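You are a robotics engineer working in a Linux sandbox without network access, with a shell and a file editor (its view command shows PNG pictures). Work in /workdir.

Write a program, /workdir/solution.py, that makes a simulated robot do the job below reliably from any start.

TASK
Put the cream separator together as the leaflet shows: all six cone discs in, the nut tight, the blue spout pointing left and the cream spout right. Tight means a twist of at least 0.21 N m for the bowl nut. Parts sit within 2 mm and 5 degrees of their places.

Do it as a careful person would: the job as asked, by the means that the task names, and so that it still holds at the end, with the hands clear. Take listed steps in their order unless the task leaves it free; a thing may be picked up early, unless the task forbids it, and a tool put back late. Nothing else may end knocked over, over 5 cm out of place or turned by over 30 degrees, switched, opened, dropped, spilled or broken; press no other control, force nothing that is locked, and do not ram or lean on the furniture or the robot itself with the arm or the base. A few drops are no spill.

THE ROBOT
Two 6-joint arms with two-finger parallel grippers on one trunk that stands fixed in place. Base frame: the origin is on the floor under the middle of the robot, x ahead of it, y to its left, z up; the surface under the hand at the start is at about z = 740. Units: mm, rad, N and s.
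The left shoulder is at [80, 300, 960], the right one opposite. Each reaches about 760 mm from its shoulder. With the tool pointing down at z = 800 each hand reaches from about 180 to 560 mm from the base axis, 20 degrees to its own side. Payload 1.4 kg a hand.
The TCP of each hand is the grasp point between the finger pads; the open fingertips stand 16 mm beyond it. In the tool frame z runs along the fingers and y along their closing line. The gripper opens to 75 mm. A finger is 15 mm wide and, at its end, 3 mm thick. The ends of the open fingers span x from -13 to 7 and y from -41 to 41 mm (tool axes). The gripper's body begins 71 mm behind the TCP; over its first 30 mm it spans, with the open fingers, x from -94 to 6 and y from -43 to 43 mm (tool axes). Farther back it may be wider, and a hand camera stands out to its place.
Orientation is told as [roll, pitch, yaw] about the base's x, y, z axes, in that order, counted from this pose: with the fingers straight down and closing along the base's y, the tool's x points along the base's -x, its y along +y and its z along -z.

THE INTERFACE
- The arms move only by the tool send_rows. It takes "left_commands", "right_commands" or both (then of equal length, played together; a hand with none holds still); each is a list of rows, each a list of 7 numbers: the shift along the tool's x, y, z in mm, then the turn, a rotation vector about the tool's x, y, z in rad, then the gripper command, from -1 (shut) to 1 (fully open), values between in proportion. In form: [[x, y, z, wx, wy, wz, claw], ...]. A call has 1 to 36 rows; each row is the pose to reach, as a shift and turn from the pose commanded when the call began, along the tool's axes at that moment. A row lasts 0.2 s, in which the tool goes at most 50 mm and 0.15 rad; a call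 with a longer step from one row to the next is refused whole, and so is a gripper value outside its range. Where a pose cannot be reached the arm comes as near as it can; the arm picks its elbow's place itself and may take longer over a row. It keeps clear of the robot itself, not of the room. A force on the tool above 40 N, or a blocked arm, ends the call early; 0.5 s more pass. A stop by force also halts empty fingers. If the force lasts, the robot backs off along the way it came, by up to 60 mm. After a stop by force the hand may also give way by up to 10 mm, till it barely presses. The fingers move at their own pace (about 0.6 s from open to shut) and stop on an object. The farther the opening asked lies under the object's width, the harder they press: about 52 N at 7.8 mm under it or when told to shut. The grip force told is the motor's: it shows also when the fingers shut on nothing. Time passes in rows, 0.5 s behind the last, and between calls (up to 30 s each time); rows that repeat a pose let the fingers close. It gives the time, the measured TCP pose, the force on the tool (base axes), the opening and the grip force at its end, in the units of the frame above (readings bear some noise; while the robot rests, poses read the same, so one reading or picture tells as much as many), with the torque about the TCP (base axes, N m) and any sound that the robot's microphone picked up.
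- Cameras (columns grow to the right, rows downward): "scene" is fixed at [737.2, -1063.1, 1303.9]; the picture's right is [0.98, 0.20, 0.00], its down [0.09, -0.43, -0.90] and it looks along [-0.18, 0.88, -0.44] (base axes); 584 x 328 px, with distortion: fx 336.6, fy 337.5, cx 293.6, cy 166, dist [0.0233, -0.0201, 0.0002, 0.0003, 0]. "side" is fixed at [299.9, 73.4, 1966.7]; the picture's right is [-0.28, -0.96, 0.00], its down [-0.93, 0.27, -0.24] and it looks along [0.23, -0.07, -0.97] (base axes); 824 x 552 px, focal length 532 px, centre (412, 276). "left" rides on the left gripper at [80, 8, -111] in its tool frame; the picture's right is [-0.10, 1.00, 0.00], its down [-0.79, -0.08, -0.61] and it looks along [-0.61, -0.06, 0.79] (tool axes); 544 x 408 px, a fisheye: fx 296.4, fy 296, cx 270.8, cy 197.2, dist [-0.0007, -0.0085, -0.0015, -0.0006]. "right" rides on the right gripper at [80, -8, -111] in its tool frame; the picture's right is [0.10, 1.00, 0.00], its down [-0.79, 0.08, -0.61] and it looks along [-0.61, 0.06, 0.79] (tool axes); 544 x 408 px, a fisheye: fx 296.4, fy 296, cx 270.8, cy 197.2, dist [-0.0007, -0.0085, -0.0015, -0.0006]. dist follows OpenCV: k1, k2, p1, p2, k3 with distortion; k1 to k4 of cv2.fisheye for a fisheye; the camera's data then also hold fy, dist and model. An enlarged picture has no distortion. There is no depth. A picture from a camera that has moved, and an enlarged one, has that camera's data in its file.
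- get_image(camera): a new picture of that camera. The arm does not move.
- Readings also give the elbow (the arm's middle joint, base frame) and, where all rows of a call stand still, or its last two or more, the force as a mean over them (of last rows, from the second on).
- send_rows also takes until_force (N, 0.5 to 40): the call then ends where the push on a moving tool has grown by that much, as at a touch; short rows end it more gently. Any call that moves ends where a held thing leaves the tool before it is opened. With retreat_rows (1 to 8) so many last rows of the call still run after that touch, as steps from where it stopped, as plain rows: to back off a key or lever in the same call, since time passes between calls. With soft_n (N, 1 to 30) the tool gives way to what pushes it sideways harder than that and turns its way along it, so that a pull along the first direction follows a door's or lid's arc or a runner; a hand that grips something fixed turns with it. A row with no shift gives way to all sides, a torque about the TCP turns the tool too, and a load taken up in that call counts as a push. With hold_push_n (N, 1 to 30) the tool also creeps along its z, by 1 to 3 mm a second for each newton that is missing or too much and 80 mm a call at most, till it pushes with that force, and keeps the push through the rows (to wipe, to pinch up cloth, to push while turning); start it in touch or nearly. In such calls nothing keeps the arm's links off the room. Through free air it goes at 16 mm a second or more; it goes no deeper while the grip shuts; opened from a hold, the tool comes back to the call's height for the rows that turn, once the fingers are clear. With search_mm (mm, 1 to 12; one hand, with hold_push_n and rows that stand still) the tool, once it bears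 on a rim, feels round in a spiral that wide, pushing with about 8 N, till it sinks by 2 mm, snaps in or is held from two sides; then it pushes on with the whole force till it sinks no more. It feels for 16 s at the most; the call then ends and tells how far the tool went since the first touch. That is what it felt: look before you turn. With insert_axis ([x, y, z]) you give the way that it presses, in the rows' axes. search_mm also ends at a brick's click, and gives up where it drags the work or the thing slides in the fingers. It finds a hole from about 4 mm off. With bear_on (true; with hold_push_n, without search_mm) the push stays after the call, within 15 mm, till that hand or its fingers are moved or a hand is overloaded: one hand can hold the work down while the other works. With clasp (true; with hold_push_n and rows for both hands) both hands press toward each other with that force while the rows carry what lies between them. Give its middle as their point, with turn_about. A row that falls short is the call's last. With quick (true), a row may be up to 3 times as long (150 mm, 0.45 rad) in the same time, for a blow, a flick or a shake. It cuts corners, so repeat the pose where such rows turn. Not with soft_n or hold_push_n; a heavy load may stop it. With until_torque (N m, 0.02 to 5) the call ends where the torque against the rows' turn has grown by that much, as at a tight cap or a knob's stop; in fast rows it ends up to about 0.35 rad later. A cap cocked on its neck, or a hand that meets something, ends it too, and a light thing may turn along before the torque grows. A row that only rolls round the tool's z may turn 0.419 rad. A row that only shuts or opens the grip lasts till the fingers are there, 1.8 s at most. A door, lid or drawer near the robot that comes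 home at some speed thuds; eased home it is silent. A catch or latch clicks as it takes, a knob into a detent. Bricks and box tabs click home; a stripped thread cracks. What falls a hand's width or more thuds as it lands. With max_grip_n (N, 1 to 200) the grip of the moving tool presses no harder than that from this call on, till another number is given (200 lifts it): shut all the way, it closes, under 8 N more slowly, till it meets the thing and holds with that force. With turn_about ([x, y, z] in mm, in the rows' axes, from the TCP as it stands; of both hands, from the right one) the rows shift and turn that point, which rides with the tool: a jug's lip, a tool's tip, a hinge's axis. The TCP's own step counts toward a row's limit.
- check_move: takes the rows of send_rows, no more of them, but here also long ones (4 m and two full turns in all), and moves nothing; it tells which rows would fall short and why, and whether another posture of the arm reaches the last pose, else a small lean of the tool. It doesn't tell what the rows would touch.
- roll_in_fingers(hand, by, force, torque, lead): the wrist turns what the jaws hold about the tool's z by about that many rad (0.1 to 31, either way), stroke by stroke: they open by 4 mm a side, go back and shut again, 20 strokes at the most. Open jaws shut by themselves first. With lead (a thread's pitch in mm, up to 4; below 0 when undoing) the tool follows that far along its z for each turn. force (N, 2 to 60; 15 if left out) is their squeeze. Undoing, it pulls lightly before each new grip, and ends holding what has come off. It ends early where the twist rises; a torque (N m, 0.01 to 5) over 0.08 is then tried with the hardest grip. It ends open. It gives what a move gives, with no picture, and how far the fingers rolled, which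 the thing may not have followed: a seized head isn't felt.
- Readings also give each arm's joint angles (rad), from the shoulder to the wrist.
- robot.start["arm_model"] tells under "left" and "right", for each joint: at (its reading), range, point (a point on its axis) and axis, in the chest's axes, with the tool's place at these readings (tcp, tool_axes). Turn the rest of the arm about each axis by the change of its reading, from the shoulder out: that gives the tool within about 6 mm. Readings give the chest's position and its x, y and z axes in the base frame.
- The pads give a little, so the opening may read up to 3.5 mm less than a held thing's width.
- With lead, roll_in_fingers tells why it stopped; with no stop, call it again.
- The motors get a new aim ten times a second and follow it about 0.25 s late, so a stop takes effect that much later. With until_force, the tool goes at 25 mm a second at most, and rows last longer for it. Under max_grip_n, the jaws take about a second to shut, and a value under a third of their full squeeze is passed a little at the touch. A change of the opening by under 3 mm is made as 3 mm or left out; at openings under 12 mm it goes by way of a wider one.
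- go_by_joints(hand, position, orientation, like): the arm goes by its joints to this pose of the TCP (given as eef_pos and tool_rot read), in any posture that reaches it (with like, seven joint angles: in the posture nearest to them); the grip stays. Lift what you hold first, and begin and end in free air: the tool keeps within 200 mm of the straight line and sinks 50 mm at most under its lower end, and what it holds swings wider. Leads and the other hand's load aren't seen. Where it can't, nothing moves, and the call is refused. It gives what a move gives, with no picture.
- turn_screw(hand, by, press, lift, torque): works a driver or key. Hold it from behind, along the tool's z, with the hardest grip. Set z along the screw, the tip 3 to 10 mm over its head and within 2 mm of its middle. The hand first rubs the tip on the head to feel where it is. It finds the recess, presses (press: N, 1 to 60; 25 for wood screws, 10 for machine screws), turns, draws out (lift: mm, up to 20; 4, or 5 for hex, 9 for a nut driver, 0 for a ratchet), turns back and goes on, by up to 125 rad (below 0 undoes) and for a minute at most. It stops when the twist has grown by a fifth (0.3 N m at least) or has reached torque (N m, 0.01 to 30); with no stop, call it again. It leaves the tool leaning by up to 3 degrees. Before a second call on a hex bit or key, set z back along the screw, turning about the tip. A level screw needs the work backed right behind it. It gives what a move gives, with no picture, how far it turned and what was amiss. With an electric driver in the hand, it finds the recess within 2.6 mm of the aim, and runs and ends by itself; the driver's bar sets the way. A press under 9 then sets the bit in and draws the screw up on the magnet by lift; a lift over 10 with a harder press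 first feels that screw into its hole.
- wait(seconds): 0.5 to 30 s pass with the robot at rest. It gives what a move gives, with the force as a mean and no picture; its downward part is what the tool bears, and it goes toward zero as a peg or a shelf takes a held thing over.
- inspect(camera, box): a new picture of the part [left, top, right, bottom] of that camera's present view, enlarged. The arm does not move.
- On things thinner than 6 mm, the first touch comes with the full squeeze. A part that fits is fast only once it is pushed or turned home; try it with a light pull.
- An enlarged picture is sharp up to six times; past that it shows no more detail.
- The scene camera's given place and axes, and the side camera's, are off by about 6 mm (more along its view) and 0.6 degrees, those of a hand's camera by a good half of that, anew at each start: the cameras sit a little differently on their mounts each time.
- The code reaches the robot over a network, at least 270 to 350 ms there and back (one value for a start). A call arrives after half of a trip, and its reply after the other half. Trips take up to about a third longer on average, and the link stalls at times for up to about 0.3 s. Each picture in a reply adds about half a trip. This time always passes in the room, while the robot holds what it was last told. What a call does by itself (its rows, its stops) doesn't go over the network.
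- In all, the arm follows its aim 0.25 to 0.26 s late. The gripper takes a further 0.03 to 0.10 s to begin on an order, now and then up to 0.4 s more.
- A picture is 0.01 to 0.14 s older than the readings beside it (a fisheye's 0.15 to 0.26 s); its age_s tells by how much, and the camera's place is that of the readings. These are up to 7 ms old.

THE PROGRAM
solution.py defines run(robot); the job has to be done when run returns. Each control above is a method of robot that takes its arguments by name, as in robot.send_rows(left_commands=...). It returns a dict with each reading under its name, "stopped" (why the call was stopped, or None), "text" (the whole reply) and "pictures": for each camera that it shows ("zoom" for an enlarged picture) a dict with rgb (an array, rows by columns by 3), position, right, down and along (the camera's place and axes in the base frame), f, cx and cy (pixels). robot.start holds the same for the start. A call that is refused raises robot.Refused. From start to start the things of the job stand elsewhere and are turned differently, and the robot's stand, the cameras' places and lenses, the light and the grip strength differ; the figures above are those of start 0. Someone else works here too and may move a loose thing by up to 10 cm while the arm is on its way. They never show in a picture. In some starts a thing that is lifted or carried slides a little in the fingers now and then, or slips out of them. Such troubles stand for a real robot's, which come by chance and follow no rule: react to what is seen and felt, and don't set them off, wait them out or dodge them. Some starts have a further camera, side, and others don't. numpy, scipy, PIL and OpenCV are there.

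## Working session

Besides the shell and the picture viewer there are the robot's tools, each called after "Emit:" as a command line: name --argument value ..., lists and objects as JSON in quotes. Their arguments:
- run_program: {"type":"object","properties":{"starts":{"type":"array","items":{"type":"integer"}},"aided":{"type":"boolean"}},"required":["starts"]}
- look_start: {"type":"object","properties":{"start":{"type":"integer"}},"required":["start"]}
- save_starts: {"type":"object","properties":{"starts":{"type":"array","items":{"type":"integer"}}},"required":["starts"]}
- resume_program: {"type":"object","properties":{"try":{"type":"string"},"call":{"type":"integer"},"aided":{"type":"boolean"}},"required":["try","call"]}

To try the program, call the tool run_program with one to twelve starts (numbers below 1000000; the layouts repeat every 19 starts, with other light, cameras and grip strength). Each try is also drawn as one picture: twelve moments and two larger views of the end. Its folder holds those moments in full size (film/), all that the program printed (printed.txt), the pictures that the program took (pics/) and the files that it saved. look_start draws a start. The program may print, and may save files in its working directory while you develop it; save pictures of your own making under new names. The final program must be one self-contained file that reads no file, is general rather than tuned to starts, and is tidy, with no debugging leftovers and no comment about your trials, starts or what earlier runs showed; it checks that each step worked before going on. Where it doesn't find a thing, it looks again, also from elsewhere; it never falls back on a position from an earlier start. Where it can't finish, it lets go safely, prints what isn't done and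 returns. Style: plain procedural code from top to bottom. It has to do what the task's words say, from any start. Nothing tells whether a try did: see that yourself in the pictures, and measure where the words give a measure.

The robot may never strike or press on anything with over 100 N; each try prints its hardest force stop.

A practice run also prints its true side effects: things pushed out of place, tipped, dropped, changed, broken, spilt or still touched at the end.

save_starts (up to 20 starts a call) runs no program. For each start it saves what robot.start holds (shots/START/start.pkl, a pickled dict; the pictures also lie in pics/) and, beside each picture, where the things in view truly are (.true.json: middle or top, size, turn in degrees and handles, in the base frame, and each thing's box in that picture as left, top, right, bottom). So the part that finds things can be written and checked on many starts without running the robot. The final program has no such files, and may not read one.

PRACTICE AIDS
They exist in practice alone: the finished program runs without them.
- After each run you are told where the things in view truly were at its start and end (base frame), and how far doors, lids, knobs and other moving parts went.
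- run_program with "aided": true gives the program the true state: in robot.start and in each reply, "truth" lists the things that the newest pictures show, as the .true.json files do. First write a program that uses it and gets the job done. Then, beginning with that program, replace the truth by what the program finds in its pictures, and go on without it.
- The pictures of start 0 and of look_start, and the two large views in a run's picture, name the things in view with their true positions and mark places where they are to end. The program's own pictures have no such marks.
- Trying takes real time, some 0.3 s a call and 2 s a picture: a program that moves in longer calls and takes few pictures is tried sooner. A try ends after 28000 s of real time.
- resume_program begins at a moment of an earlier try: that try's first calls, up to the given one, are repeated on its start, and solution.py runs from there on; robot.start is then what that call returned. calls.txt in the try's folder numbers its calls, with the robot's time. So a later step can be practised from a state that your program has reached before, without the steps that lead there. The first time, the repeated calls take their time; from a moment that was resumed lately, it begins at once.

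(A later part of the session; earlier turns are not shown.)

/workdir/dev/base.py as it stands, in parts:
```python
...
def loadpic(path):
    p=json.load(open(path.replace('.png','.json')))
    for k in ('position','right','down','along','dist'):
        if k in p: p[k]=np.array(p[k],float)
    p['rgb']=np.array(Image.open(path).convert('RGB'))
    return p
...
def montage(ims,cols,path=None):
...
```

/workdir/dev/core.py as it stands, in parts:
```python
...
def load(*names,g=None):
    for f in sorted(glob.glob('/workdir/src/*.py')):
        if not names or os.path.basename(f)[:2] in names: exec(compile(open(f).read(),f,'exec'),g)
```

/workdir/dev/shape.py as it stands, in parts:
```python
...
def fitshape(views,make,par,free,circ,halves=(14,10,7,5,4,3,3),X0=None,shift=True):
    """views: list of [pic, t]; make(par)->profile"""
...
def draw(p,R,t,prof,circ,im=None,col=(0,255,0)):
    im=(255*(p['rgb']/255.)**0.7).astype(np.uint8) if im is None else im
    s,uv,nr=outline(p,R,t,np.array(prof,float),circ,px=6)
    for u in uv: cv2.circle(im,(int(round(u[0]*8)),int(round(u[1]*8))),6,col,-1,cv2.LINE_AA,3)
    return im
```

View /workdir/runs/028_start6/film.png

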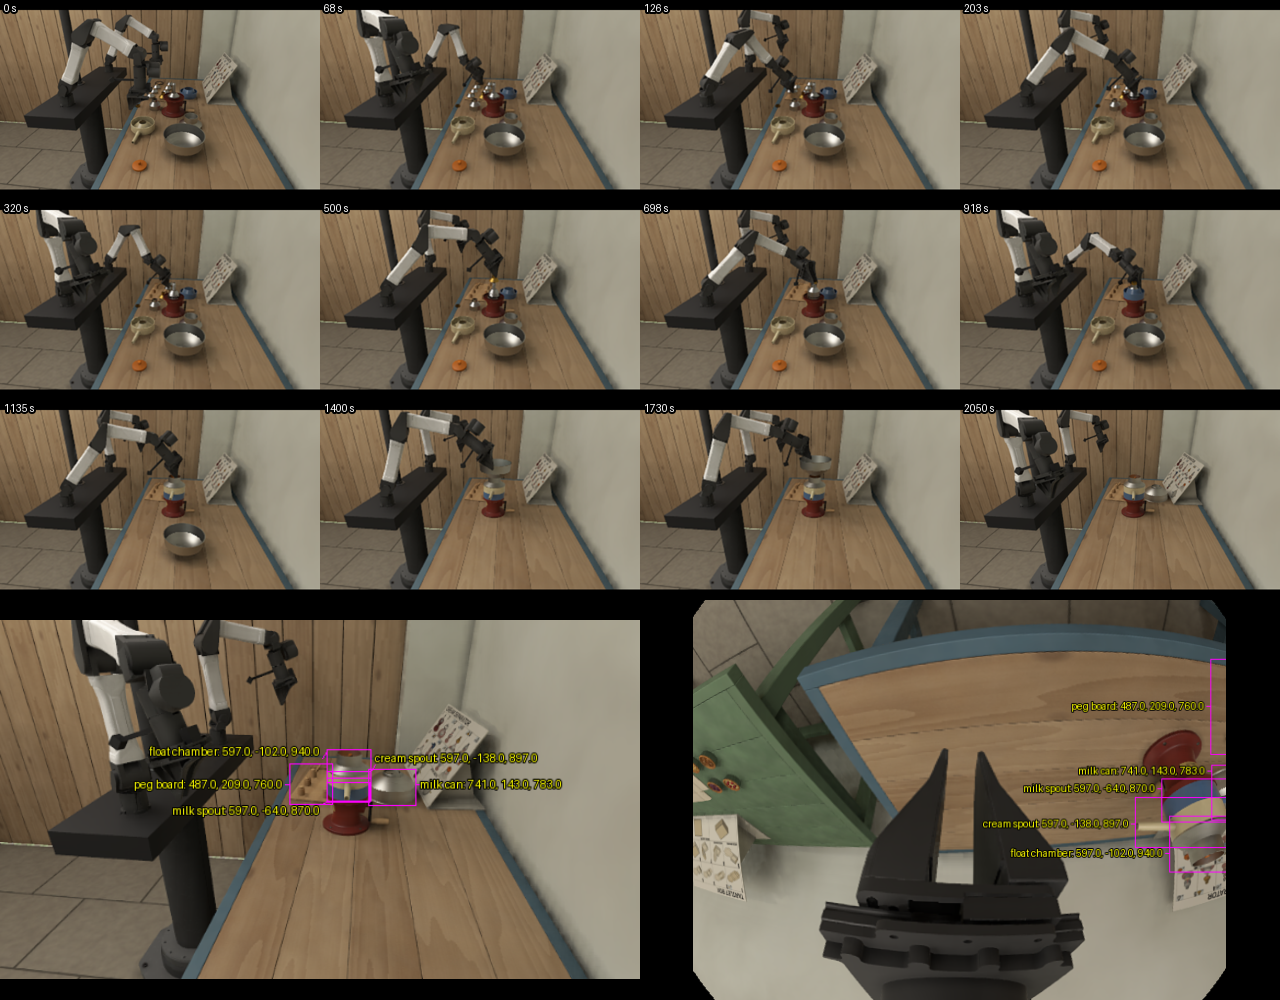

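```bash
cd /workdir; mkdir -p tmp/v1; cp src/*.py tmp/v1/; sed -n '/CHECKPOINT float/,/^\[510\]/p' runs/028_start0/trace.txt | grep -E "see#" | cut -c1-150; cat dev/show.py; cat > dev/see.py <<'E'
import sys,glob,cv2,numpy as np
d=glob.glob('/workdir/runs/%s*'%sys.argv[1])[0]; size=int(sys.argv[2]); ims=[]
for n in sys.argv[3:]:
    im=cv2.imread(d+('/see_%03d.jpg'%int(n) if n.isdigit() else '/'+n)); s=size/max(im.shape[:2]); im=cv2.resize(im,None,fx=s,fy=s,interpolation=cv2.INTER_AREA)
    ims.append(np.pad(im,((0,size-im.shape[0]),(0,size-im.shape[1]),(0,0))))
c=min(len(ims),1400//size); ims+=[ims[0]*0]*(-len(ims)%c)
cv2.imwrite('/workdir/tmp/a.png',np.vstack([np.hstack(ims[i:i+c]) for i in range(0,len(ims),c)]))
E
```

```text
[430]     see#145 r w float fit 0.80 OK at [ 528.3 -566.4  742.4] axis [-0.8  0.5] inno [-0.7  4.4  3.9]
[432]     see#146 r z float fit 0.58 OK at [ 528.5 -566.8  743.4] axis [-0.7  0.3] inno [-0.6  2.3  0.5]
[436]     see#147 r z float fit 0.52 OK at [ 528.7 -566.4  784.4] axis [0.4 0.3] inno [-0.1  0.8 -1. ]
[439]     see#148 r z float fit 0.67 OK at [ 594.2 -101.7  981.6] axis [-0.  -0.8] inno [ 0.2 -0.3  0.9]
[439]     see#149 r z chamber fit 0.87 OK at [ 595.  -103.2  912.4] axis [-0.4  0.2] inno [2.7 1.5 1.7]
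[447]   see#150 r z chamber fit 0.92 OK at [ 594.9 -103.2  912.5] axis [-0.4  0.2] inno [1.3 0.9 0.7]
[447]   see#151 r z float fit 0.83 OK at [ 595.2 -101.3  935.9] axis [-2.3 -0.8] inno [ 1.1 -2.4  3.1]
[449]     see#152 r w can fit 0.75 OK at [ 709.1 -504.7  744.7] axis [-1.   0.1] inno [-1.8  6.3  3.4]
[451]     see#153 r z can fit 0.76 OK at [ 709.1 -503.3  745.5] axis [-0.9  0.6] inno [ 2.2  2.1 -1.2]
[455]     see#154 r z can fit 0.65 OK at [ 710.6 -502.1  783.2] axis [-0.   0.7] inno [ 0.2 -0.7  0.3]
[458]     see#155 r z can fit 0.62 OK at [ 594.7 -103.1  981.1] axis [-0.1 -0.1] inno [-0.4 -0.1  0.4]
[458]     see#156 r z chamber fit 0.86 OK at [ 594.9 -103.3  912.8] axis [-0.5  0.4] inno [3.5 1.9 2. ]
[460]     see#157 r z can fit 0.62 OK at [594.5 -99.7 984.9] axis [0.2 0. ] inno [ 0.  -0.4 -0.5]
[460]     see#158 r z chamber fit 0.85 OK at [ 595.  -103.1  912.8] axis [-0.5  0.4] inno [3.8 1.5 1.9]
[472]     see#159 r z can fit 0.60 OK at [600.1 -98.  985.9] axis [-2.4 -0.8] inno [ 1.2 -1.4  5. ]
[472]     see#160 r z chamber fit 0.82 OK at [ 595.3 -103.   912.8] axis [-0.4  0.4] inno [2.7 0.6 2.2]
[485]     see#161 r z can fit 0.59 OK at [ 598.2 -100.8  985.7] axis [-1.1 -0.2] inno [ 0.2 -0.4  2.2]
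[485]     see#162 r z chamber fit 0.83 OK at [ 595.1 -103.2  913.1] axis [-0.5  0.3] inno [-0.6  1.2  2.4]
[500]   see#163 r z chamber fit 0.81 OK at [ 595.2 -103.2  913. ] axis [-0.5  0.3] inno [-1.3 -0.2  1.1]
[500]   see#164 r z can fit 0.24 NO at [ 593.3 -102.9  953.7] axis [0.1 1.9] inno [-0.1  1.3 -0.7]
[500]   see#165 r z can fit 0.55 OK at [ 596.3 -107.1  965.2] axis [6.3 8.3] inno [-4.5 -2.4  2.1]
[502]     see#166 r w can fit 0.84 OK at [ 589.9 -107.4  967.4] axis [7.2 8.8] inno [ 3.1  4.7 -6. ]
[504]     see#167 r z can fit 0.70 OK at [ 592.4 -107.7  967.1] axis [7.1 8.7] inno [-2.8 -1.   3. ]
[510]     see#168 r z can fit 0.44 OK at [ 593.6 -111.8  979.6] axis [4.7 4.9] inno [-1.4 -2.3 -3.8]
import sys,cv2,numpy as np,glob
sys.path.insert(0,'/workdir/dev')
from base import montage
d=sorted(glob.glob('/workdir/runs/'+sys.argv[1]+'*'))[0]; size=int(sys.argv[2]); ims=[]
for a in sys.argv[3:]:
    f=f'{d}/see_{int(a):03d}.jpg' if a.isdigit() else f'{d}/snap_{a}.jpg' if '.' not in a else f'{d}/{a}'
    im=cv2.imread(f)[...,::-1]; k=size/max(im.shape[:2]); ims.append(cv2.resize(im,None,fx=k,fy=k,interpolation=cv2.INTER_AREA))
montage(ims,min(len(ims),1400//size),'/workdir/tmp/a.png')
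```

```bash
cd /workdir; rm dev/see.py; python dev/show.py 028_start0 460 151 157 158 165 166 153
```

```text
(no output)
```

View /workdir/tmp/a.png

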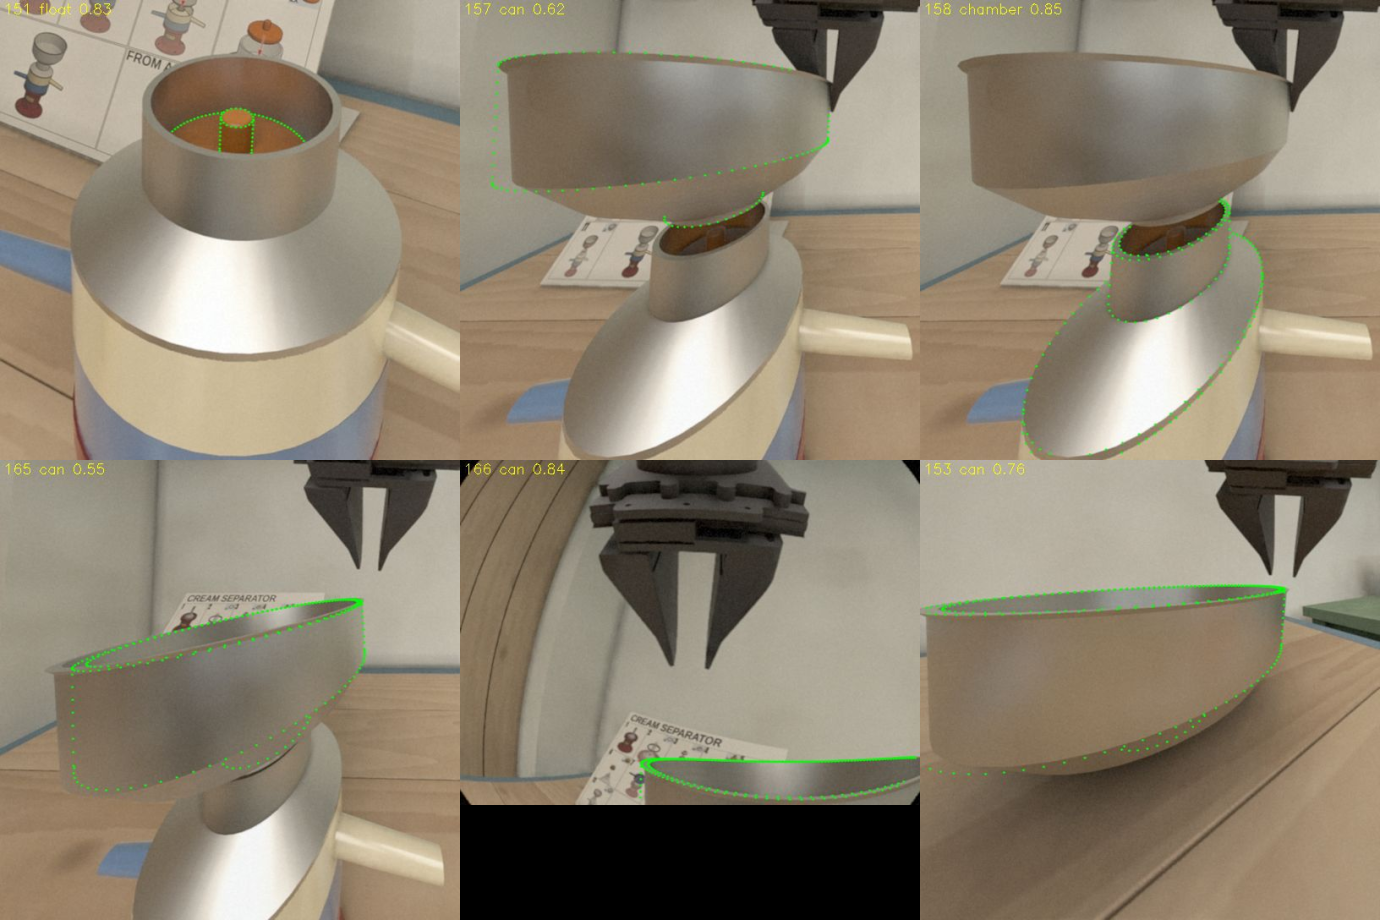

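```bash
cd /workdir; ls runs/028_start0/pics | wc -l; ls runs/028_start0/pics | sed -n '200,300p' | tr '\n' ' '; echo; sed -n '449,461p' runs/028_start0/calls.txt | cut -c1-200; cat dev/shape.py
```

```text
394
455_zoom.png 457_zoom.json 457_zoom.png 466_zoom.json 466_zoom.png 468_right.json 468_right.png 470_zoom.json 470_zoom.png 474_zoom.json 474_zoom.png 476_zoom.json 476_zoom.png 483_zoom.json 483_zoom.png 485_right.json 485_right.png 487_zoom.json 487_zoom.png 492_zoom.json 492_zoom.png 495_zoom.json 495_zoom.png 503_zoom.json 503_zoom.png 505_right.json 505_right.png 507_zoom.json 507_zoom.png 511_zoom.json 511_zoom.png 514_zoom.json 514_zoom.png 516_zoom.json 516_zoom.png 529_zoom.json 529_zoom.png 543_zoom.json 543_zoom.png 558_zoom.json 558_zoom.png 560_right.json 560_right.png 562_zoom.json 562_zoom.png 569_zoom.json 569_zoom.png 571_zoom.json 571_zoom.png 573_zoom.json 573_zoom.png 575_zoom.json 575_zoom.png 590_zoom.json 590_zoom.png 592_zoom.json 592_zoom.png 604_zoom.json 604_zoom.png 606_zoom.json 606_zoom.png 608_zoom.json 608_zoom.png 623_zoom.json 623_zoom.png 625_right.json 625_right.png 627_zoom.json 627_zoom.png 632_zoom.json 632_zoom.png 634_zoom.json 634_zoom.png 636_zoom.json 636_zoom.png 652_zoom.json 652_zoom.png 666_zoom.json 666_zoom.png 683_zoom.json 683_zoom.png 685_right.json 685_right.png 687_zoom.json 687_zoom.png 692_zoom.json 692_zoom.png 694_zoom.json 694_zoom.png 707_zoom.json 707_zoom.png 709_zoom.json 709_zoom.png 711_zoom.json 711_zoom.png 726_zoom.json 726_zoom.png 742_zoom.json 742_zoom.png 744_right.json 744_right.png 
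449 1281.9 s get_image
450 1285.1 s send_rows
451 1285.4 s inspect
452 1289.2 s send_rows
453 1290.9 s send_rows
454 1294.4 s send_rows
455 1294.7 s inspect
456 1302.5 s send_rows
457 1305.2 s send_rows
458 1305.5 s inspect
459 1308.2 s send_rows
460 1308.5 s inspect
461 1312.0 s send_rows
import sys; sys.path.insert(0,'/workdir/dev')
from base import *; from kin import *
from scipy.optimize import least_squares
def hidden(P,eye,prof):
    """P (n,3) and eye in the part's frame: which points does the turned profile hide?"""
    d=eye-P; r0,z0=prof[:,0],prof[:,1]; r1,z1=np.roll(r0,-1),np.roll(z0,-1)
    out=np.zeros(len(P),bool); dd=d[:,0]**2+d[:,1]**2; pd=P[:,0]*d[:,0]+P[:,1]*d[:,1]; pp=P[:,0]**2+P[:,1]**2
    with np.errstate(all='ignore'):
        for a0,b0,a1,b1 in zip(r0,z0,r1,z1):
            if a0<=0 and a1<=0: continue
            if abs(b1-b0)<0.05:
                s=(b0-P[:,2])/d[:,2]; rr=pp+2*s*pd+s*s*dd
                out|=(s>0)&(s<1)&(rr>min(a0,a1)**2)&(rr<max(a0,a1)**2)
            else:
                k=(a1-a0)/(b1-b0); u=a0+k*(P[:,2]-b0); v=k*d[:,2]
                A=dd-v*v; B=pd-u*v; root=np.sqrt(B*B-A*(pp-u*u))
                for s in ((-B-root)/A,(-B+root)/A):
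                    z=P[:,2]+s*d[:,2]; out|=(s>0)&(s<1)&(z>min(b0,b1))&(z<max(b0,b1))
    return out
def samples(prof,circles,eye,step):
    n=len(prof); seg=np.roll(prof,-1,0)-prof; L=np.linalg.norm(seg,axis=1)+1e-9; N=np.c_[seg[:,1],-seg[:,0]]/L[:,None]
    out=[]
    for i in circles:
        m=max(12,int(2*np.pi*prof[i,0]/step)); a=np.arange(m)*2*np.pi/m; b=N[i]+N[i-1]; b/=np.linalg.norm(b)
        out.append(np.c_[np.full(m,i),np.zeros(m),a,np.zeros(m),np.tile(b,(m,1))])
    e=np.hypot(eye[0],eye[1]); a0=np.arctan2(eye[1],eye[0])
    for i in range(n):
        if N[i,0]<0.2 or prof[i,0]<=0 or L[i]<2: continue
        c=(N[i]@prof[i]-N[i,1]*eye[2])/(N[i,0]*e)
        if abs(c)>=0.98: continue
        m=max(1,int(L[i]/step)); f=(np.arange(m)+0.5)/m
        for sg in (-1,1): out.append(np.c_[np.full(m,i),f,np.full(m,a0+sg*np.arccos(c)),np.ones(m),np.tile(N[i],(m,1))])
    s=np.vstack(out); P,T=pts(prof,s); off=np.c_[s[:,4]*np.cos(s[:,2]),s[:,4]*np.sin(s[:,2]),s[:,5]]
    return s[~hidden(P+0.1*off,eye,prof)]
def pts(prof,s):
    i=s[:,0].astype(int); seg=np.roll(prof,-1,0)[i]-prof[i]; q=prof[i]+seg*s[:,1:2]; c,n=np.cos(s[:,2]),np.sin(s[:,2])
    P=np.c_[q[:,0]*c,q[:,0]*n,q[:,1]]; seg=seg/(np.linalg.norm(seg,axis=1,keepdims=True)+1e-9)
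    T=np.where(s[:,3:4]>0,np.c_[seg[:,0]*c,seg[:,0]*n,seg[:,1]],np.c_[-n,c,0*c]); return P,T
def prep(p,blur=0.8):
    return cv2.GaussianBlur(np.sqrt(p['rgb'].astype(np.float32)+4),(0,0),blur)
def strips(im,uv,nr,half,along=2):
    d=np.arange(-half-1,half+2,dtype=np.float32); t=np.c_[-nr[:,1],nr[:,0]]; acc=0
    for k in range(-along,along+1):
        q=(uv+k*t)[:,None,:]+d[None,:,None]*nr[:,None,:]
        acc=acc+cv2.remap(im,q[...,0].astype(np.float32),q[...,1].astype(np.float32),cv2.INTER_LINEAR,borderMode=cv2.BORDER_REPLICATE)
    return np.linalg.norm(acc[:,2:]-acc[:,:-2],axis=2)/(2*along+1)
def outline(p,R,t,prof,circ,px=4):
    """R,t: part -> world"""
    eye=(p['position']-t)@R; s=samples(prof,circ,eye,px*np.linalg.norm(eye)/p['f']); P,T=pts(prof,s)
    uv=proj(p,P@R.T+t); tg=proj(p,(P+0.05*T)@R.T+t)-uv; ln=np.linalg.norm(tg,axis=1); nr=np.c_[tg[:,1],-tg[:,0]]/ln[:,None]
    H,W=p['rgb'].shape[:2]; ok=(uv[:,0]>3)&(uv[:,0]<W-4)&(uv[:,1]>3)&(uv[:,1]<H-4)
    return s[ok],uv[ok],nr[ok]
def coarse(p,uv,nr,rng):
    im=prep(p,2.0); gx=cv2.Sobel(im,-1,1,0)/8; gy=cv2.Sobel(im,-1,0,1)/8; H,W=im.shape[:2]
    sc=0; b=np.round(np.arctan2(nr[:,1],nr[:,0])/np.pi*12).astype(int)%12
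    for k in range(12):
        if not (b==k).any(): continue
        c,s=np.cos(k*np.pi/12),np.sin(k*np.pi/12)
        g=np.linalg.norm(gx*c+gy*s,axis=2); o=np.linalg.norm(-gx*s+gy*c,axis=2); g=np.maximum(g-1.5*o,0); g=g/(g+0.08)
        T=np.zeros((H,W),np.float32); q=np.round(uv[b==k]).astype(int); np.add.at(T,(q[:,1],q[:,0]),1)
        sc=sc+cv2.matchTemplate(np.pad(g,rng).astype(np.float32),T,cv2.TM_CCORR)
    y,x=np.unravel_index(np.argmax(sc),sc.shape); return np.array([x-rng,y-rng],float)
def edges(im,uv,nr,half):
    g=strips(im,uv,nr,half); d=np.arange(-half,half+1)
    pk=np.zeros_like(g,bool); pk[:,1:-1]=(g[:,1:-1]>=g[:,:-2])&(g[:,1:-1]>g[:,2:])
    sc=np.where(pk,g/(g+0.3)*np.exp(-0.5*(d/(half*0.6))**2),0); i=np.clip(np.argmax(sc,1),1,2*half-1); n=np.arange(len(g))
    a,b,c=g[n,i-1],g[n,i],g[n,i+1]; off=d[i]+np.clip(0.5*(a-c)/np.minimum(a-2*b+c,-1e-6),-0.5,0.5)
    return off,np.where(sc[n,i]>0,b*b/(b*b+0.2**2),0)
def fitshape(views,make,par,free,circ,halves=(14,10,7,5,4,3,3),X0=None,shift=True):
    """views: list of [pic, t]; make(par)->profile"""
    par=dict(par); poses=[]
    for p,t in views:
        R=np.eye(3); t=np.array(t,float)
        if shift:
            s,uv,nr=outline(p,R,t,np.array(make(par),float),circ); d=coarse(p,uv,nr,90); c=proj(p,t)
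            r0,r1=ray(p,c),ray(p,c+d); Q=rv(np.cross(r0,r1)); R=Q@R; t=p['position']+Q@(t-p['position'])
        poses.append((R,t))
    ims=[prep(p) for p,_ in views]; par0=dict(par)
    for it,half in enumerate(halves):
        prof=np.array(make(par),float); obs=[]
        for (p,_),im,(R,t) in zip(views,ims,poses):
            s,uv,nr=outline(p,R,t,prof,circ); off,w=edges(im,uv,nr,half); obs.append((s,uv+nr*off[:,None],nr,np.sqrt(w)))
        def un(x):
            q=dict(par); q.update({k:par[k]+x[i] for i,k in enumerate(free)}); o=len(free)
            return q,[(R@rv([x[o+5*i]*0.01,x[o+5*i+1]*0.01,0]),t+x[o+5*i+2:o+5*i+5]) for i,(R,t) in enumerate(poses)]
        def res(x):
            q,ps=un(x); pr=np.array(make(q),float); out=[]
            for (p,_),(R,t),(s,m,nr,w) in zip(views,ps,obs):
                out.append(((proj(p,pts(pr,s)[0]@R.T+t)-m)*nr).sum(1)*w)
            return np.concatenate(out+[[(q[k]-par0[k])*0.1 for k in free],x[len(free):]*0.05])
        r=least_squares(res,np.zeros(len(free)+5*len(views)),loss='cauchy',f_scale=half/5,max_nfev=15)
        par,poses=un(r.x)
    return par,poses,np.median(np.abs(r.fun))
def draw(p,R,t,prof,circ,im=None,col=(0,255,0)):
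    im=(255*(p['rgb']/255.)**0.7).astype(np.uint8) if im is None else im
    s,uv,nr=outline(p,R,t,np.array(prof,float),circ,px=6)
    for u in uv: cv2.circle(im,(int(round(u[0]*8)),int(round(u[1]*8))),6,col,-1,cv2.LINE_AA,3)
    return im
```

```bash
cd /workdir; python - <<'E'
import cv2,numpy as np,glob
from PIL import Image
fs=sorted(glob.glob('runs/028_start0/pics/*.png')); 
import os
print([os.path.basename(f) for f in fs[88:112]])
E
ls runs/028_start6/pics/*.png | tail -75 | xargs -n1 basename | tr '\n' ' '; grep -n "can" runs/028_start6/trace.txt | grep see | cut -c1-120 | head -12;  grep -n "can" runs/028_start6/trace.txt | tail -8 | cut -c1-150
```

```text
['424_right.png', '426_zoom.png', '430_zoom.png', '435_left.png', '437_left.png', '439_left.png', '443_right.png', '445_right.png', '447_right.png', '449_right.png', '451_zoom.png', '455_zoom.png', '457_zoom.png', '466_zoom.png', '468_right.png', '470_zoom.png', '474_zoom.png', '476_zoom.png', '483_zoom.png', '485_right.png', '487_zoom.png', '492_zoom.png', '495_zoom.png', '503_zoom.png']
461_zoom.png 463_right.png 465_zoom.png 471_zoom.png 473_zoom.png 481_zoom.png 483_right.png 486_zoom.png 493_zoom.png 495_zoom.png 502_zoom.png 504_right.png 506_zoom.png 510_zoom.png 513_zoom.png 520_zoom.png 522_right.png 524_zoom.png 528_zoom.png 531_zoom.png 533_zoom.png 535_zoom.png 548_zoom.png 559_zoom.png 574_zoom.png 576_right.png 578_zoom.png 584_zoom.png 585_zoom.png 587_zoom.png 601_zoom.png 603_zoom.png 606_zoom.png 620_zoom.png 622_zoom.png 624_zoom.png 638_zoom.png 640_right.png 642_zoom.png 648_zoom.png 650_zoom.png 652_zoom.png 665_zoom.png 678_zoom.png 683_zoom.png 685_zoom.png 699_zoom.png 701_right.png 703_zoom.png 713_right.png 715_zoom.png 726_right.png 728_zoom.png 738_right.png 740_zoom.png 750_right.png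 752_zoom.png 759_zoom.png 760_zoom.png 762_zoom.png 766_zoom.png 771_zoom.png 784_zoom.png 787_left.png 789_left.png 791_left.png 794_right.png 796_right.png 798_right.png 801_left.png 803_left.png 806_left.png 809_right.png 811_right.png 813_right.png 399:[465]     see#172 r w can fit 0.69 OK at [ 658.5 -455.   743.4] axis [-0.6  0.4] inno [-3.3  3.3  4.7]
400:[467]     see#173 r z can fit 0.74 OK at [ 657.  -454.5  744.2] axis [-0.7  0.4] inno [-0.4  1.7 -2.5]
402:[471]     see#174 r z can fit 0.68 OK at [ 662.  -455.   782.3] axis [-0.4  1.4] inno [-0.2 -1.9  4.5]
405:[474]     see#175 r z can fit 0.69 OK at [ 597.4 -100.8  983.2] axis [-0.8 -0.3] inno [-0.4  0.3  1.4]
407:[476]     see#177 r z can fit 0.69 OK at [592.6 -97.  985.4] axis [-0.1 -0.4] inno [0.1 0.1 0.2]
409:[478]     see#179 r z can fit 0.69 OK at [594.1 -97.  984.1] axis [-0.1 -0.2] inno [-0.1  0.1  0.1]
416:[490]     see#181 r z can fit 0.67 OK at [594.1 -97.8 984.6] axis [-0.4  0.1] inno [ 0.2 -0.3  0.7]
423:[501]     see#183 r z can fit 0.66 OK at [597.7 -97.6 985.9] axis [-0.7 -0.2] inno [ 0.1 -0.1  0.8]
431:[515]   see#186 r z can fit 0.24 NO at [ 594.3 -100.2  952.1] axis [-1.8 -0.8] inno [-0.1 -0.1  0.2]
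432:[515]   see#187 r z can fit 0.55 OK at [ 591.6 -104.6  963.6] axis [11.6  5.5] inno [-4.9 -2.3 -2. ]
436:[517]     see#188 r w can fit 0.67 OK at [ 593.7 -104.5  968.3] axis [9.7 5.8] inno [-2.6  4.7  4. ]
437:[519]     see#189 r z can fit 0.62 OK at [ 592.6 -104.   969.3] axis [10.2  5.5] inno [1.7 2.6 0.2]
550:[696]   > set_on right can
551:[698]     see#239 r z can fit 0.34 NO at [ 591.4  -97.1 1006.1] axis [-2.6 -7.7] inno [ 3.   7.4 -4.7]
553:[702]     see#241 r z can fit 0.38 NO at [ 596.4  -90.4 1004.7] axis [ 0.9 -4. ] inno [5.3 6.8 0.5]
555:[706]     see#243 r z can fit 0.33 NO at [ 602.7  -93.  1008.9] axis [-3.1 -5. ] inno [-2.1  8.9  4.1]
563:[719]   see#246 r z can fit 0.30 NO at [594.7 -99.1 952.5] axis [-3.9  3.1] inno [0.4 0.  1. ]
564:[719]   see#247 r z can fit 0.34 NO at [ 591.9 -102.9  952.3] axis [-2.7  4.9] inno [ 1.1 -3.2 -5.2]
565:[719]   SITS can False
566:[719]   > find_again can
```

```bash
cd /workdir; python - <<'E'
import cv2,numpy as np,glob
ims=[]
for f in ['028_start6/pics/506_zoom','028_start6/pics/510_zoom','028_start6/pics/513_zoom','028_start6/pics/787_left','028_start6/pics/789_left','028_start6/pics/801_left']:
    im=cv2.imread('runs/'+f+'.png'); im=(255*(im/255.)**0.7).astype(np.uint8)[::-1,::-1]; s=460/max(im.shape[:2]); im=cv2.resize(im,None,fx=s,fy=s,interpolation=cv2.INTER_AREA)
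    ims.append(np.pad(im,((0,460-im.shape[0]),(0,460-im.shape[1]),(0,0))))
cv2.imwrite('tmp/a.png',np.vstack([np.hstack(ims[:3]),np.hstack(ims[3:])]))
E
```

```text
(no output)
```

View /workdir/tmp/a.png

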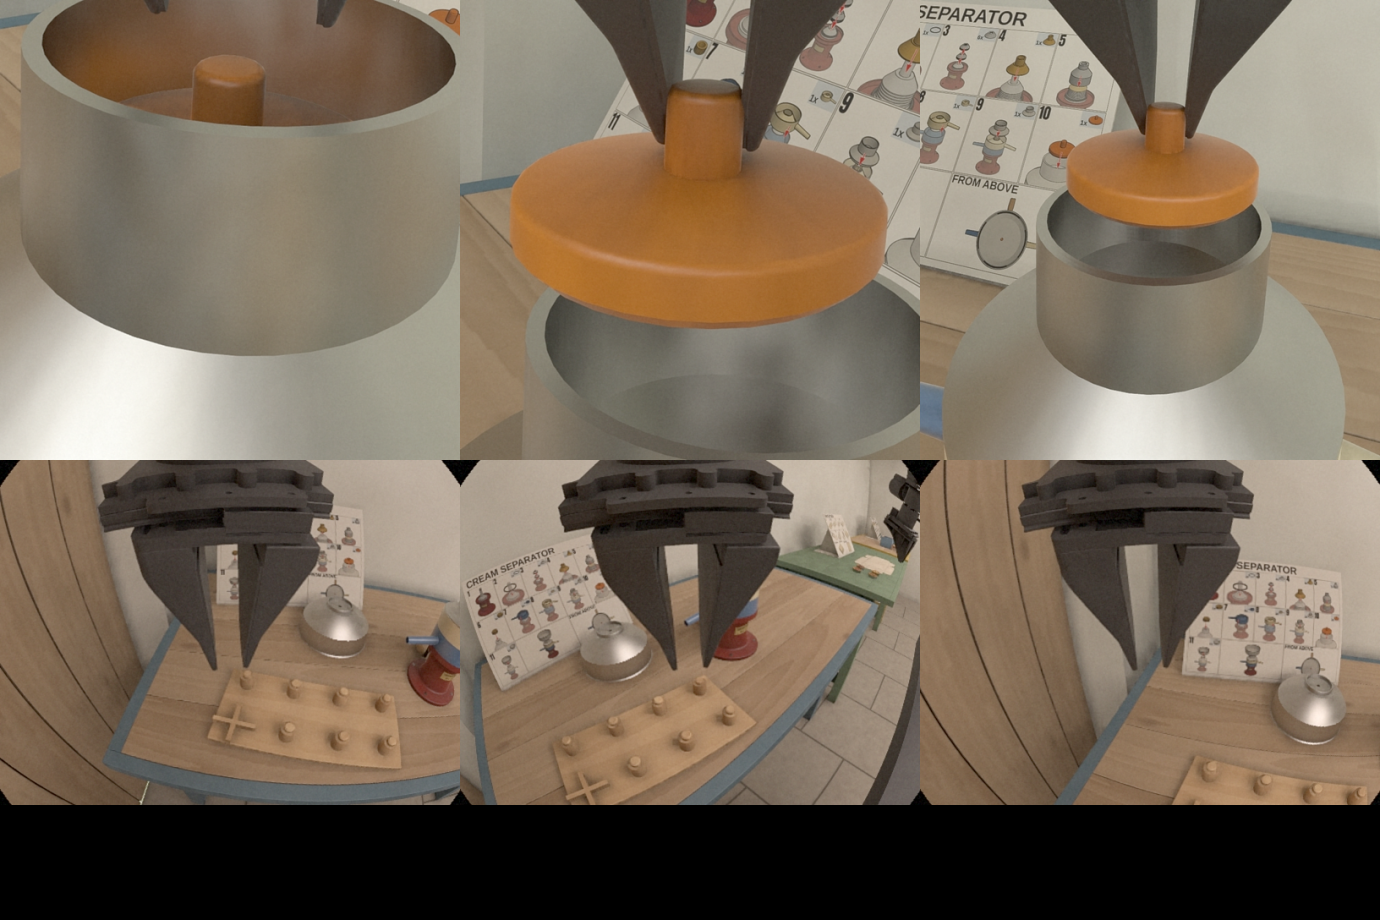

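```bash
cd /workdir; python - <<'E'
import cv2,numpy as np,glob
def rd(f):
    im=cv2.imread('runs/'+f+'.png'); return (255*(im/255.)**0.7).astype(np.uint8)[::-1,::-1]
a=cv2.resize(rd('028_start6/pics/787_left')[140:250,340:450],(460,460),interpolation=cv2.INTER_CUBIC)
b=cv2.resize(rd('028_start6/pics/801_left')[235:345,400:510],(460,460),interpolation=cv2.INTER_CUBIC)
ims=[a,b]+[cv2.resize(rd('028_start6/pics/%s_zoom'%n),(460,460),interpolation=cv2.INTER_AREA) for n in (528,535,548,574)]
cv2.imwrite('tmp/a.png',np.vstack([np.hstack(ims[:3]),np.hstack(ims[3:])]))
E
```

```text
(no output)
```

View /workdir/tmp/a.png

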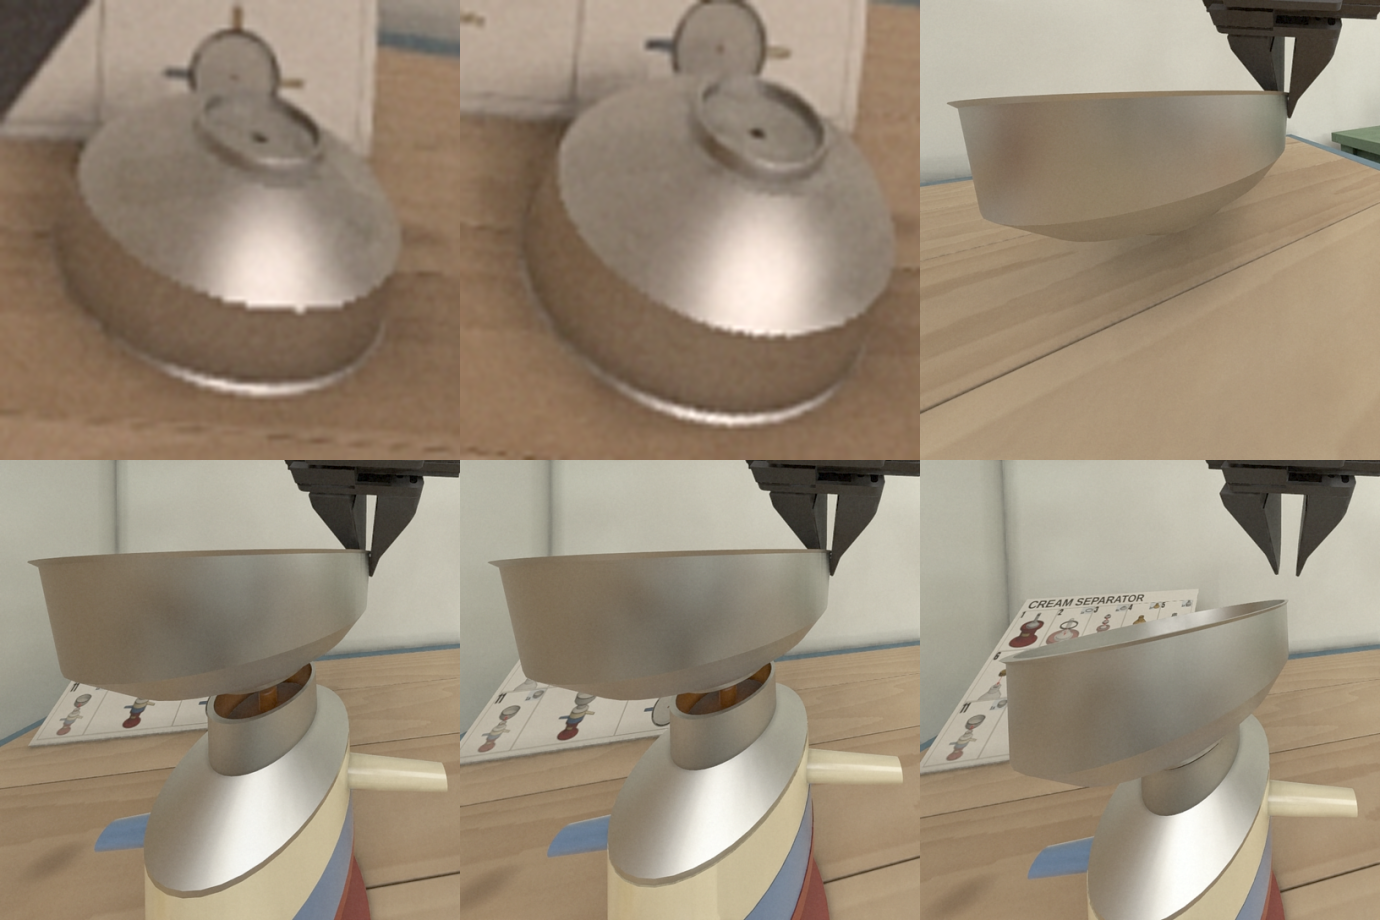

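```bash
cd /workdir/dev; sed -n 1,56p base.py | grep -n "def " ; cat > canfit.py <<'E'
from shape import *
import json
from PIL import Image
def pic(f):
    p=json.load(open('/workdir/runs/'+f+'.json')); p['rgb']=np.array(Image.open('/workdir/runs/'+f+'.png').convert('RGB'))
    for k in ('position','right','down','along'): p[k]=np.array(p[k],float)
    return p
print(open('/workdir/runs/028_start6/pics/528_zoom.json').read()[:600])
E
python canfit.py; grep -n "see#15[2-7]" ../runs/028_start0/trace.txt | cut -c1-40; ls ../runs/028_start0/pics/*.png | sed -n '111,122p'
```

```text
3:def loadpic(path):
9:def start(s): return pickle.load(open(f'/workdir/shots/{s}/start.pkl','rb'))
10:def truth(s):
16:def camR(p):
19:def proj(p,X,R=None,t=None):
32:def ray(p,uv):
47:def onz(p,uv,z):
49:def montage(ims,cols,path=None):
{"position": [492.6, -464.2, 857.1], "right": [0.4449, 0.895, 0.0345], "down": [-0.0775, 0.0001, 0.997], "along": [0.8922, -0.4463, 0.0694], "f": 202.8, "cx": 108.9, "cy": 434.6, "age_s": 0.233}
373:[449]     see#152 r w can fit 0.75 O
374:[451]     see#153 r z can fit 0.76 O
376:[455]     see#154 r z can fit 0.65 O
379:[458]     see#155 r z can fit 0.62 O
380:[458]     see#156 r z chamber fit 0.
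381:[460]     see#157 r z can fit 0.62 O
../runs/028_start0/pics/495_zoom.png
../runs/028_start0/pics/503_zoom.png
../runs/028_start0/pics/505_right.png
../runs/028_start0/pics/507_zoom.png
../runs/028_start0/pics/511_zoom.png
../runs/028_start0/pics/514_zoom.png
../runs/028_start0/pics/516_zoom.png
../runs/028_start0/pics/529_zoom.png
../runs/028_start0/pics/543_zoom.png
../runs/028_start0/pics/558_zoom.png
../runs/028_start0/pics/560_right.png
../runs/028_start0/pics/562_zoom.png
```

```bash
cd /workdir/dev; cat > canfit.py <<'E'
from shape import *
np.set_printoptions(precision=2,suppress=True)
V=[('6/pics/528_zoom',(662,-455,782.3)),('6/pics/535_zoom',(594,-97,984)),('6/pics/524_zoom',(657,-454.5,744)),('6/pics/522_right',(658,-455,743.4)),('0/pics/507_zoom',(709,-503,745)),('0/pics/511_zoom',(710.6,-502,783)),('0/pics/514_zoom',(594.7,-103,981)),('0/pics/516_zoom',(594.5,-99.7,985))]
views=[(loadpic('/workdir/runs/028_start'+f+'.png'),t) for f,t in V]
def make(q): return [(0,0),(q['rf'],0),(q['rf'],6),(q['rc'],6),(q['rs'],q['zs']),(q['rw'],q['zw']),(88,86),(q['ri'],86),(q['rs']-3,q['zs']+1),(30,9),(0,9)]
par=dict(rf=31,rc=35,rs=82,zs=42,rw=85,zw=84,ri=82)
par,poses,e=fitshape(views,make,par,['rf','rc','rs','zs','rw','zw','ri'],[1,3,4,6,7],halves=(16,12,9,7,5,4,3,3))
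print({k:round(v,2) for k,v in par.items()},e)
for (R,t),(f,t0) in zip(poses,V): print(f,t-t0,R[:2,2]*57.3)
ims=[cv2.resize(draw(p,R,t,make(par),[1,3,4,6,7])[::-1,::-1],(460,460),interpolation=cv2.INTER_AREA) for (p,_),(R,t) in zip(views,poses)]
montage(ims[:3]+ims[5:],3,'/workdir/tmp/a.png')
E
OMP_NUM_THREADS=1 python canfit.py
```

```text
{'rf': np.float64(28.41), 'rc': np.float64(40.03), 'rs': np.float64(81.11), 'zs': np.float64(42.41), 'rw': np.float64(86.13), 'zw': np.float64(83.78), 'ri': np.float64(87.97)} 0.1809813986815777
6/pics/528_zoom [-4.01  1.92 -4.34] [-0.34  1.51]
6/pics/535_zoom [-1.95  1.73 -1.7 ] [ 0.49 -0.72]
6/pics/524_zoom [ 2.3   2.34 -3.57] [-0.73  0.09]
6/pics/522_right [ 3.33  2.9  -4.49] [-0.76 -0.38]
0/pics/507_zoom [-2.74 -3.05 -1.56] [-0.12  0.68]
0/pics/511_zoom [-4.34 -2.04 -3.19] [0.54 1.14]
0/pics/514_zoom [ 0.08 -3.03 -0.15] [0.18 0.1 ]
0/pics/516_zoom [ 0.29 -2.94 -0.01] [ 0.38 -0.13]
```

View /workdir/tmp/a.png

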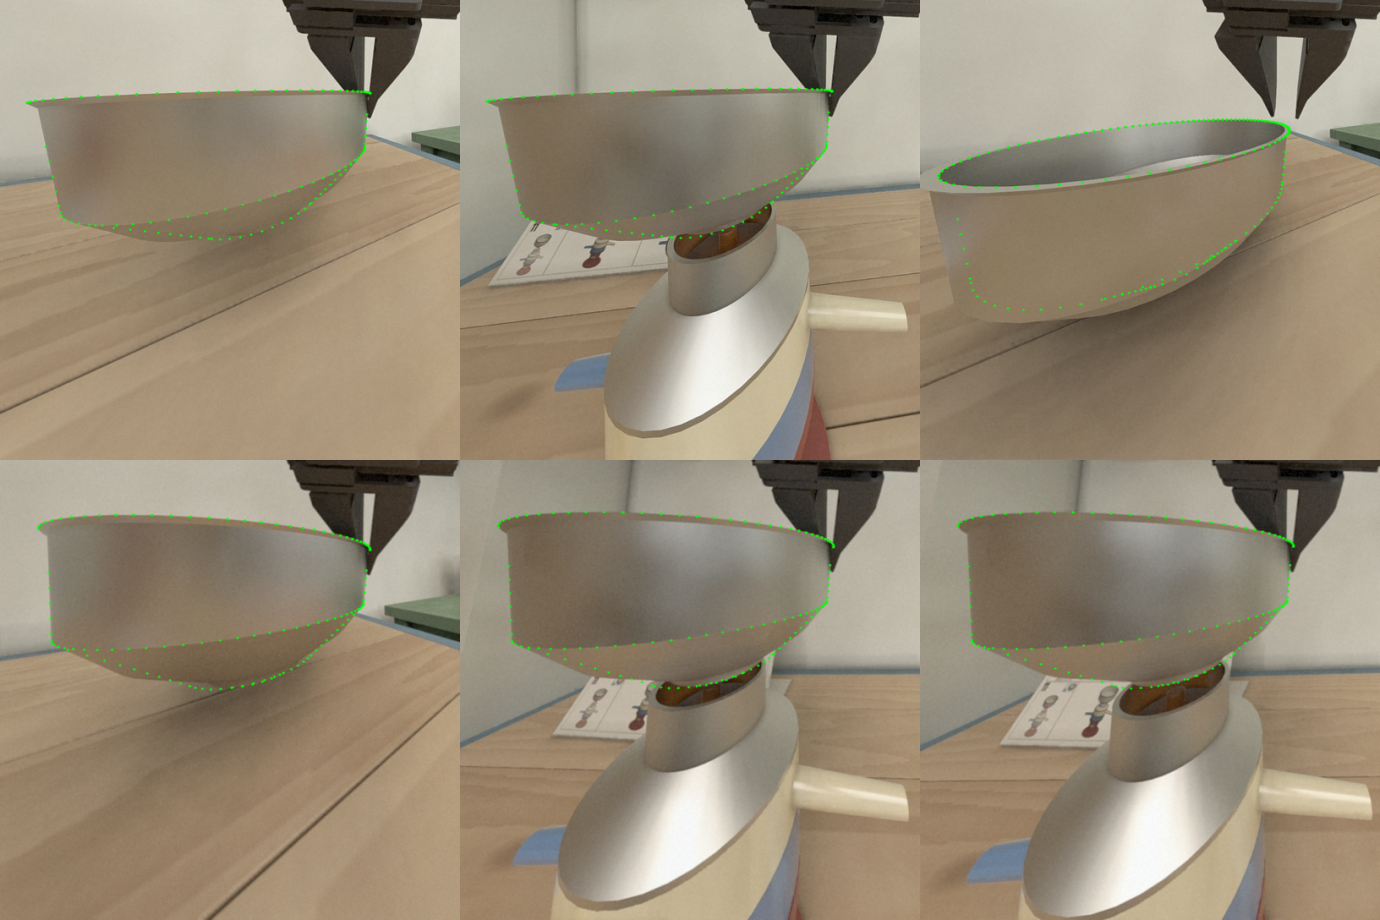

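```bash
cd /workdir/dev; cat > canfit.py <<'E'
from shape import *
np.set_printoptions(precision=2,suppress=True)
V=[('6/pics/528_zoom',(658,-453,778)),('6/pics/535_zoom',(592,-95.3,982.3)),('6/pics/524_zoom',(657,-452,741)),('6/pics/522_right',(658,-452,741)),('0/pics/507_zoom',(706.3,-506,743.4)),('0/pics/511_zoom',(706.3,-504,779.8)),('0/pics/514_zoom',(594.7,-106,981)),('0/pics/516_zoom',(594.8,-102.6,985)),('0/pics/505_right',(706.3,-506,743.4))]
views=[(loadpic('/workdir/runs/028_start'+f+'.png'),t) for f,t in V]
def make(q): return [(0,0),(q['rf'],0),(q['rf'],q['hf']),(q['rc'],q['hf']+0.1),(q['rs'],q['zs']),(q['rw'],q['zw']),(88,86),(q['ri'],86),(q['rs']-3,q['zs']+1),(30,9),(0,9)]
par=dict(rf=31,hf=8,rc=33,rs=80,zs=41,rw=85,zw=83.5,ri=82)
C=[1,4,5,6,7]
par,poses,e=fitshape(views,make,par,['rf','hf','rs','zs','rw','zw','ri'],C,halves=(20,16,12,9,7,5,4,3,3),shift=False)
print({k:round(float(v),2) for k,v in par.items()},e)
for (R,t),(f,t0) in zip(poses,V): print(f,t-t0,R[:2,2]*57.3)
ims=[draw(p,R,t,make(par),C)[::-1,::-1] for (p,_),(R,t) in zip(views,poses)]
rs=lambda im:cv2.resize(im,(460,460),interpolation=cv2.INTER_CUBIC)
montage([rs(ims[2]),rs(ims[5][130:330,130:330]),rs(ims[5][130:330,270:470]),rs(ims[4]),rs(ims[7][150:330,200:380]),rs(ims[0][170:370,150:350])],3,'/workdir/tmp/a.png')
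E
OMP_NUM_THREADS=1 python canfit.py
```

```text
{'rf': 31.28, 'hf': 8.0, 'rc': 33.0, 'rs': 80.0, 'zs': 41.0, 'rw': 78.25, 'zw': 22.64, 'ri': 88.03} 0.17905007775222814
6/pics/528_zoom [1.01 0.44 0.17] [-0.43  1.58]
6/pics/535_zoom [0.43 0.42 0.02] [ 0.51 -0.71]
6/pics/524_zoom [ 1.38  0.67 -0.55] [-0.88  0.4 ]
6/pics/522_right [ 5.83  1.48 -2.57] [-0.66  0.34]
0/pics/507_zoom [ 0.29  0.32 -0.02] [-0.13  0.68]
0/pics/511_zoom [1.3  0.02 0.83] [0.18 1.4 ]
0/pics/514_zoom [1.21 1.03 0.78] [-0.32  0.06]
0/pics/516_zoom [1.12 0.75 0.97] [-0.2  -0.23]
0/pics/505_right [ 4.12  1.71 -0.9 ] [-0.17  0.85]
```

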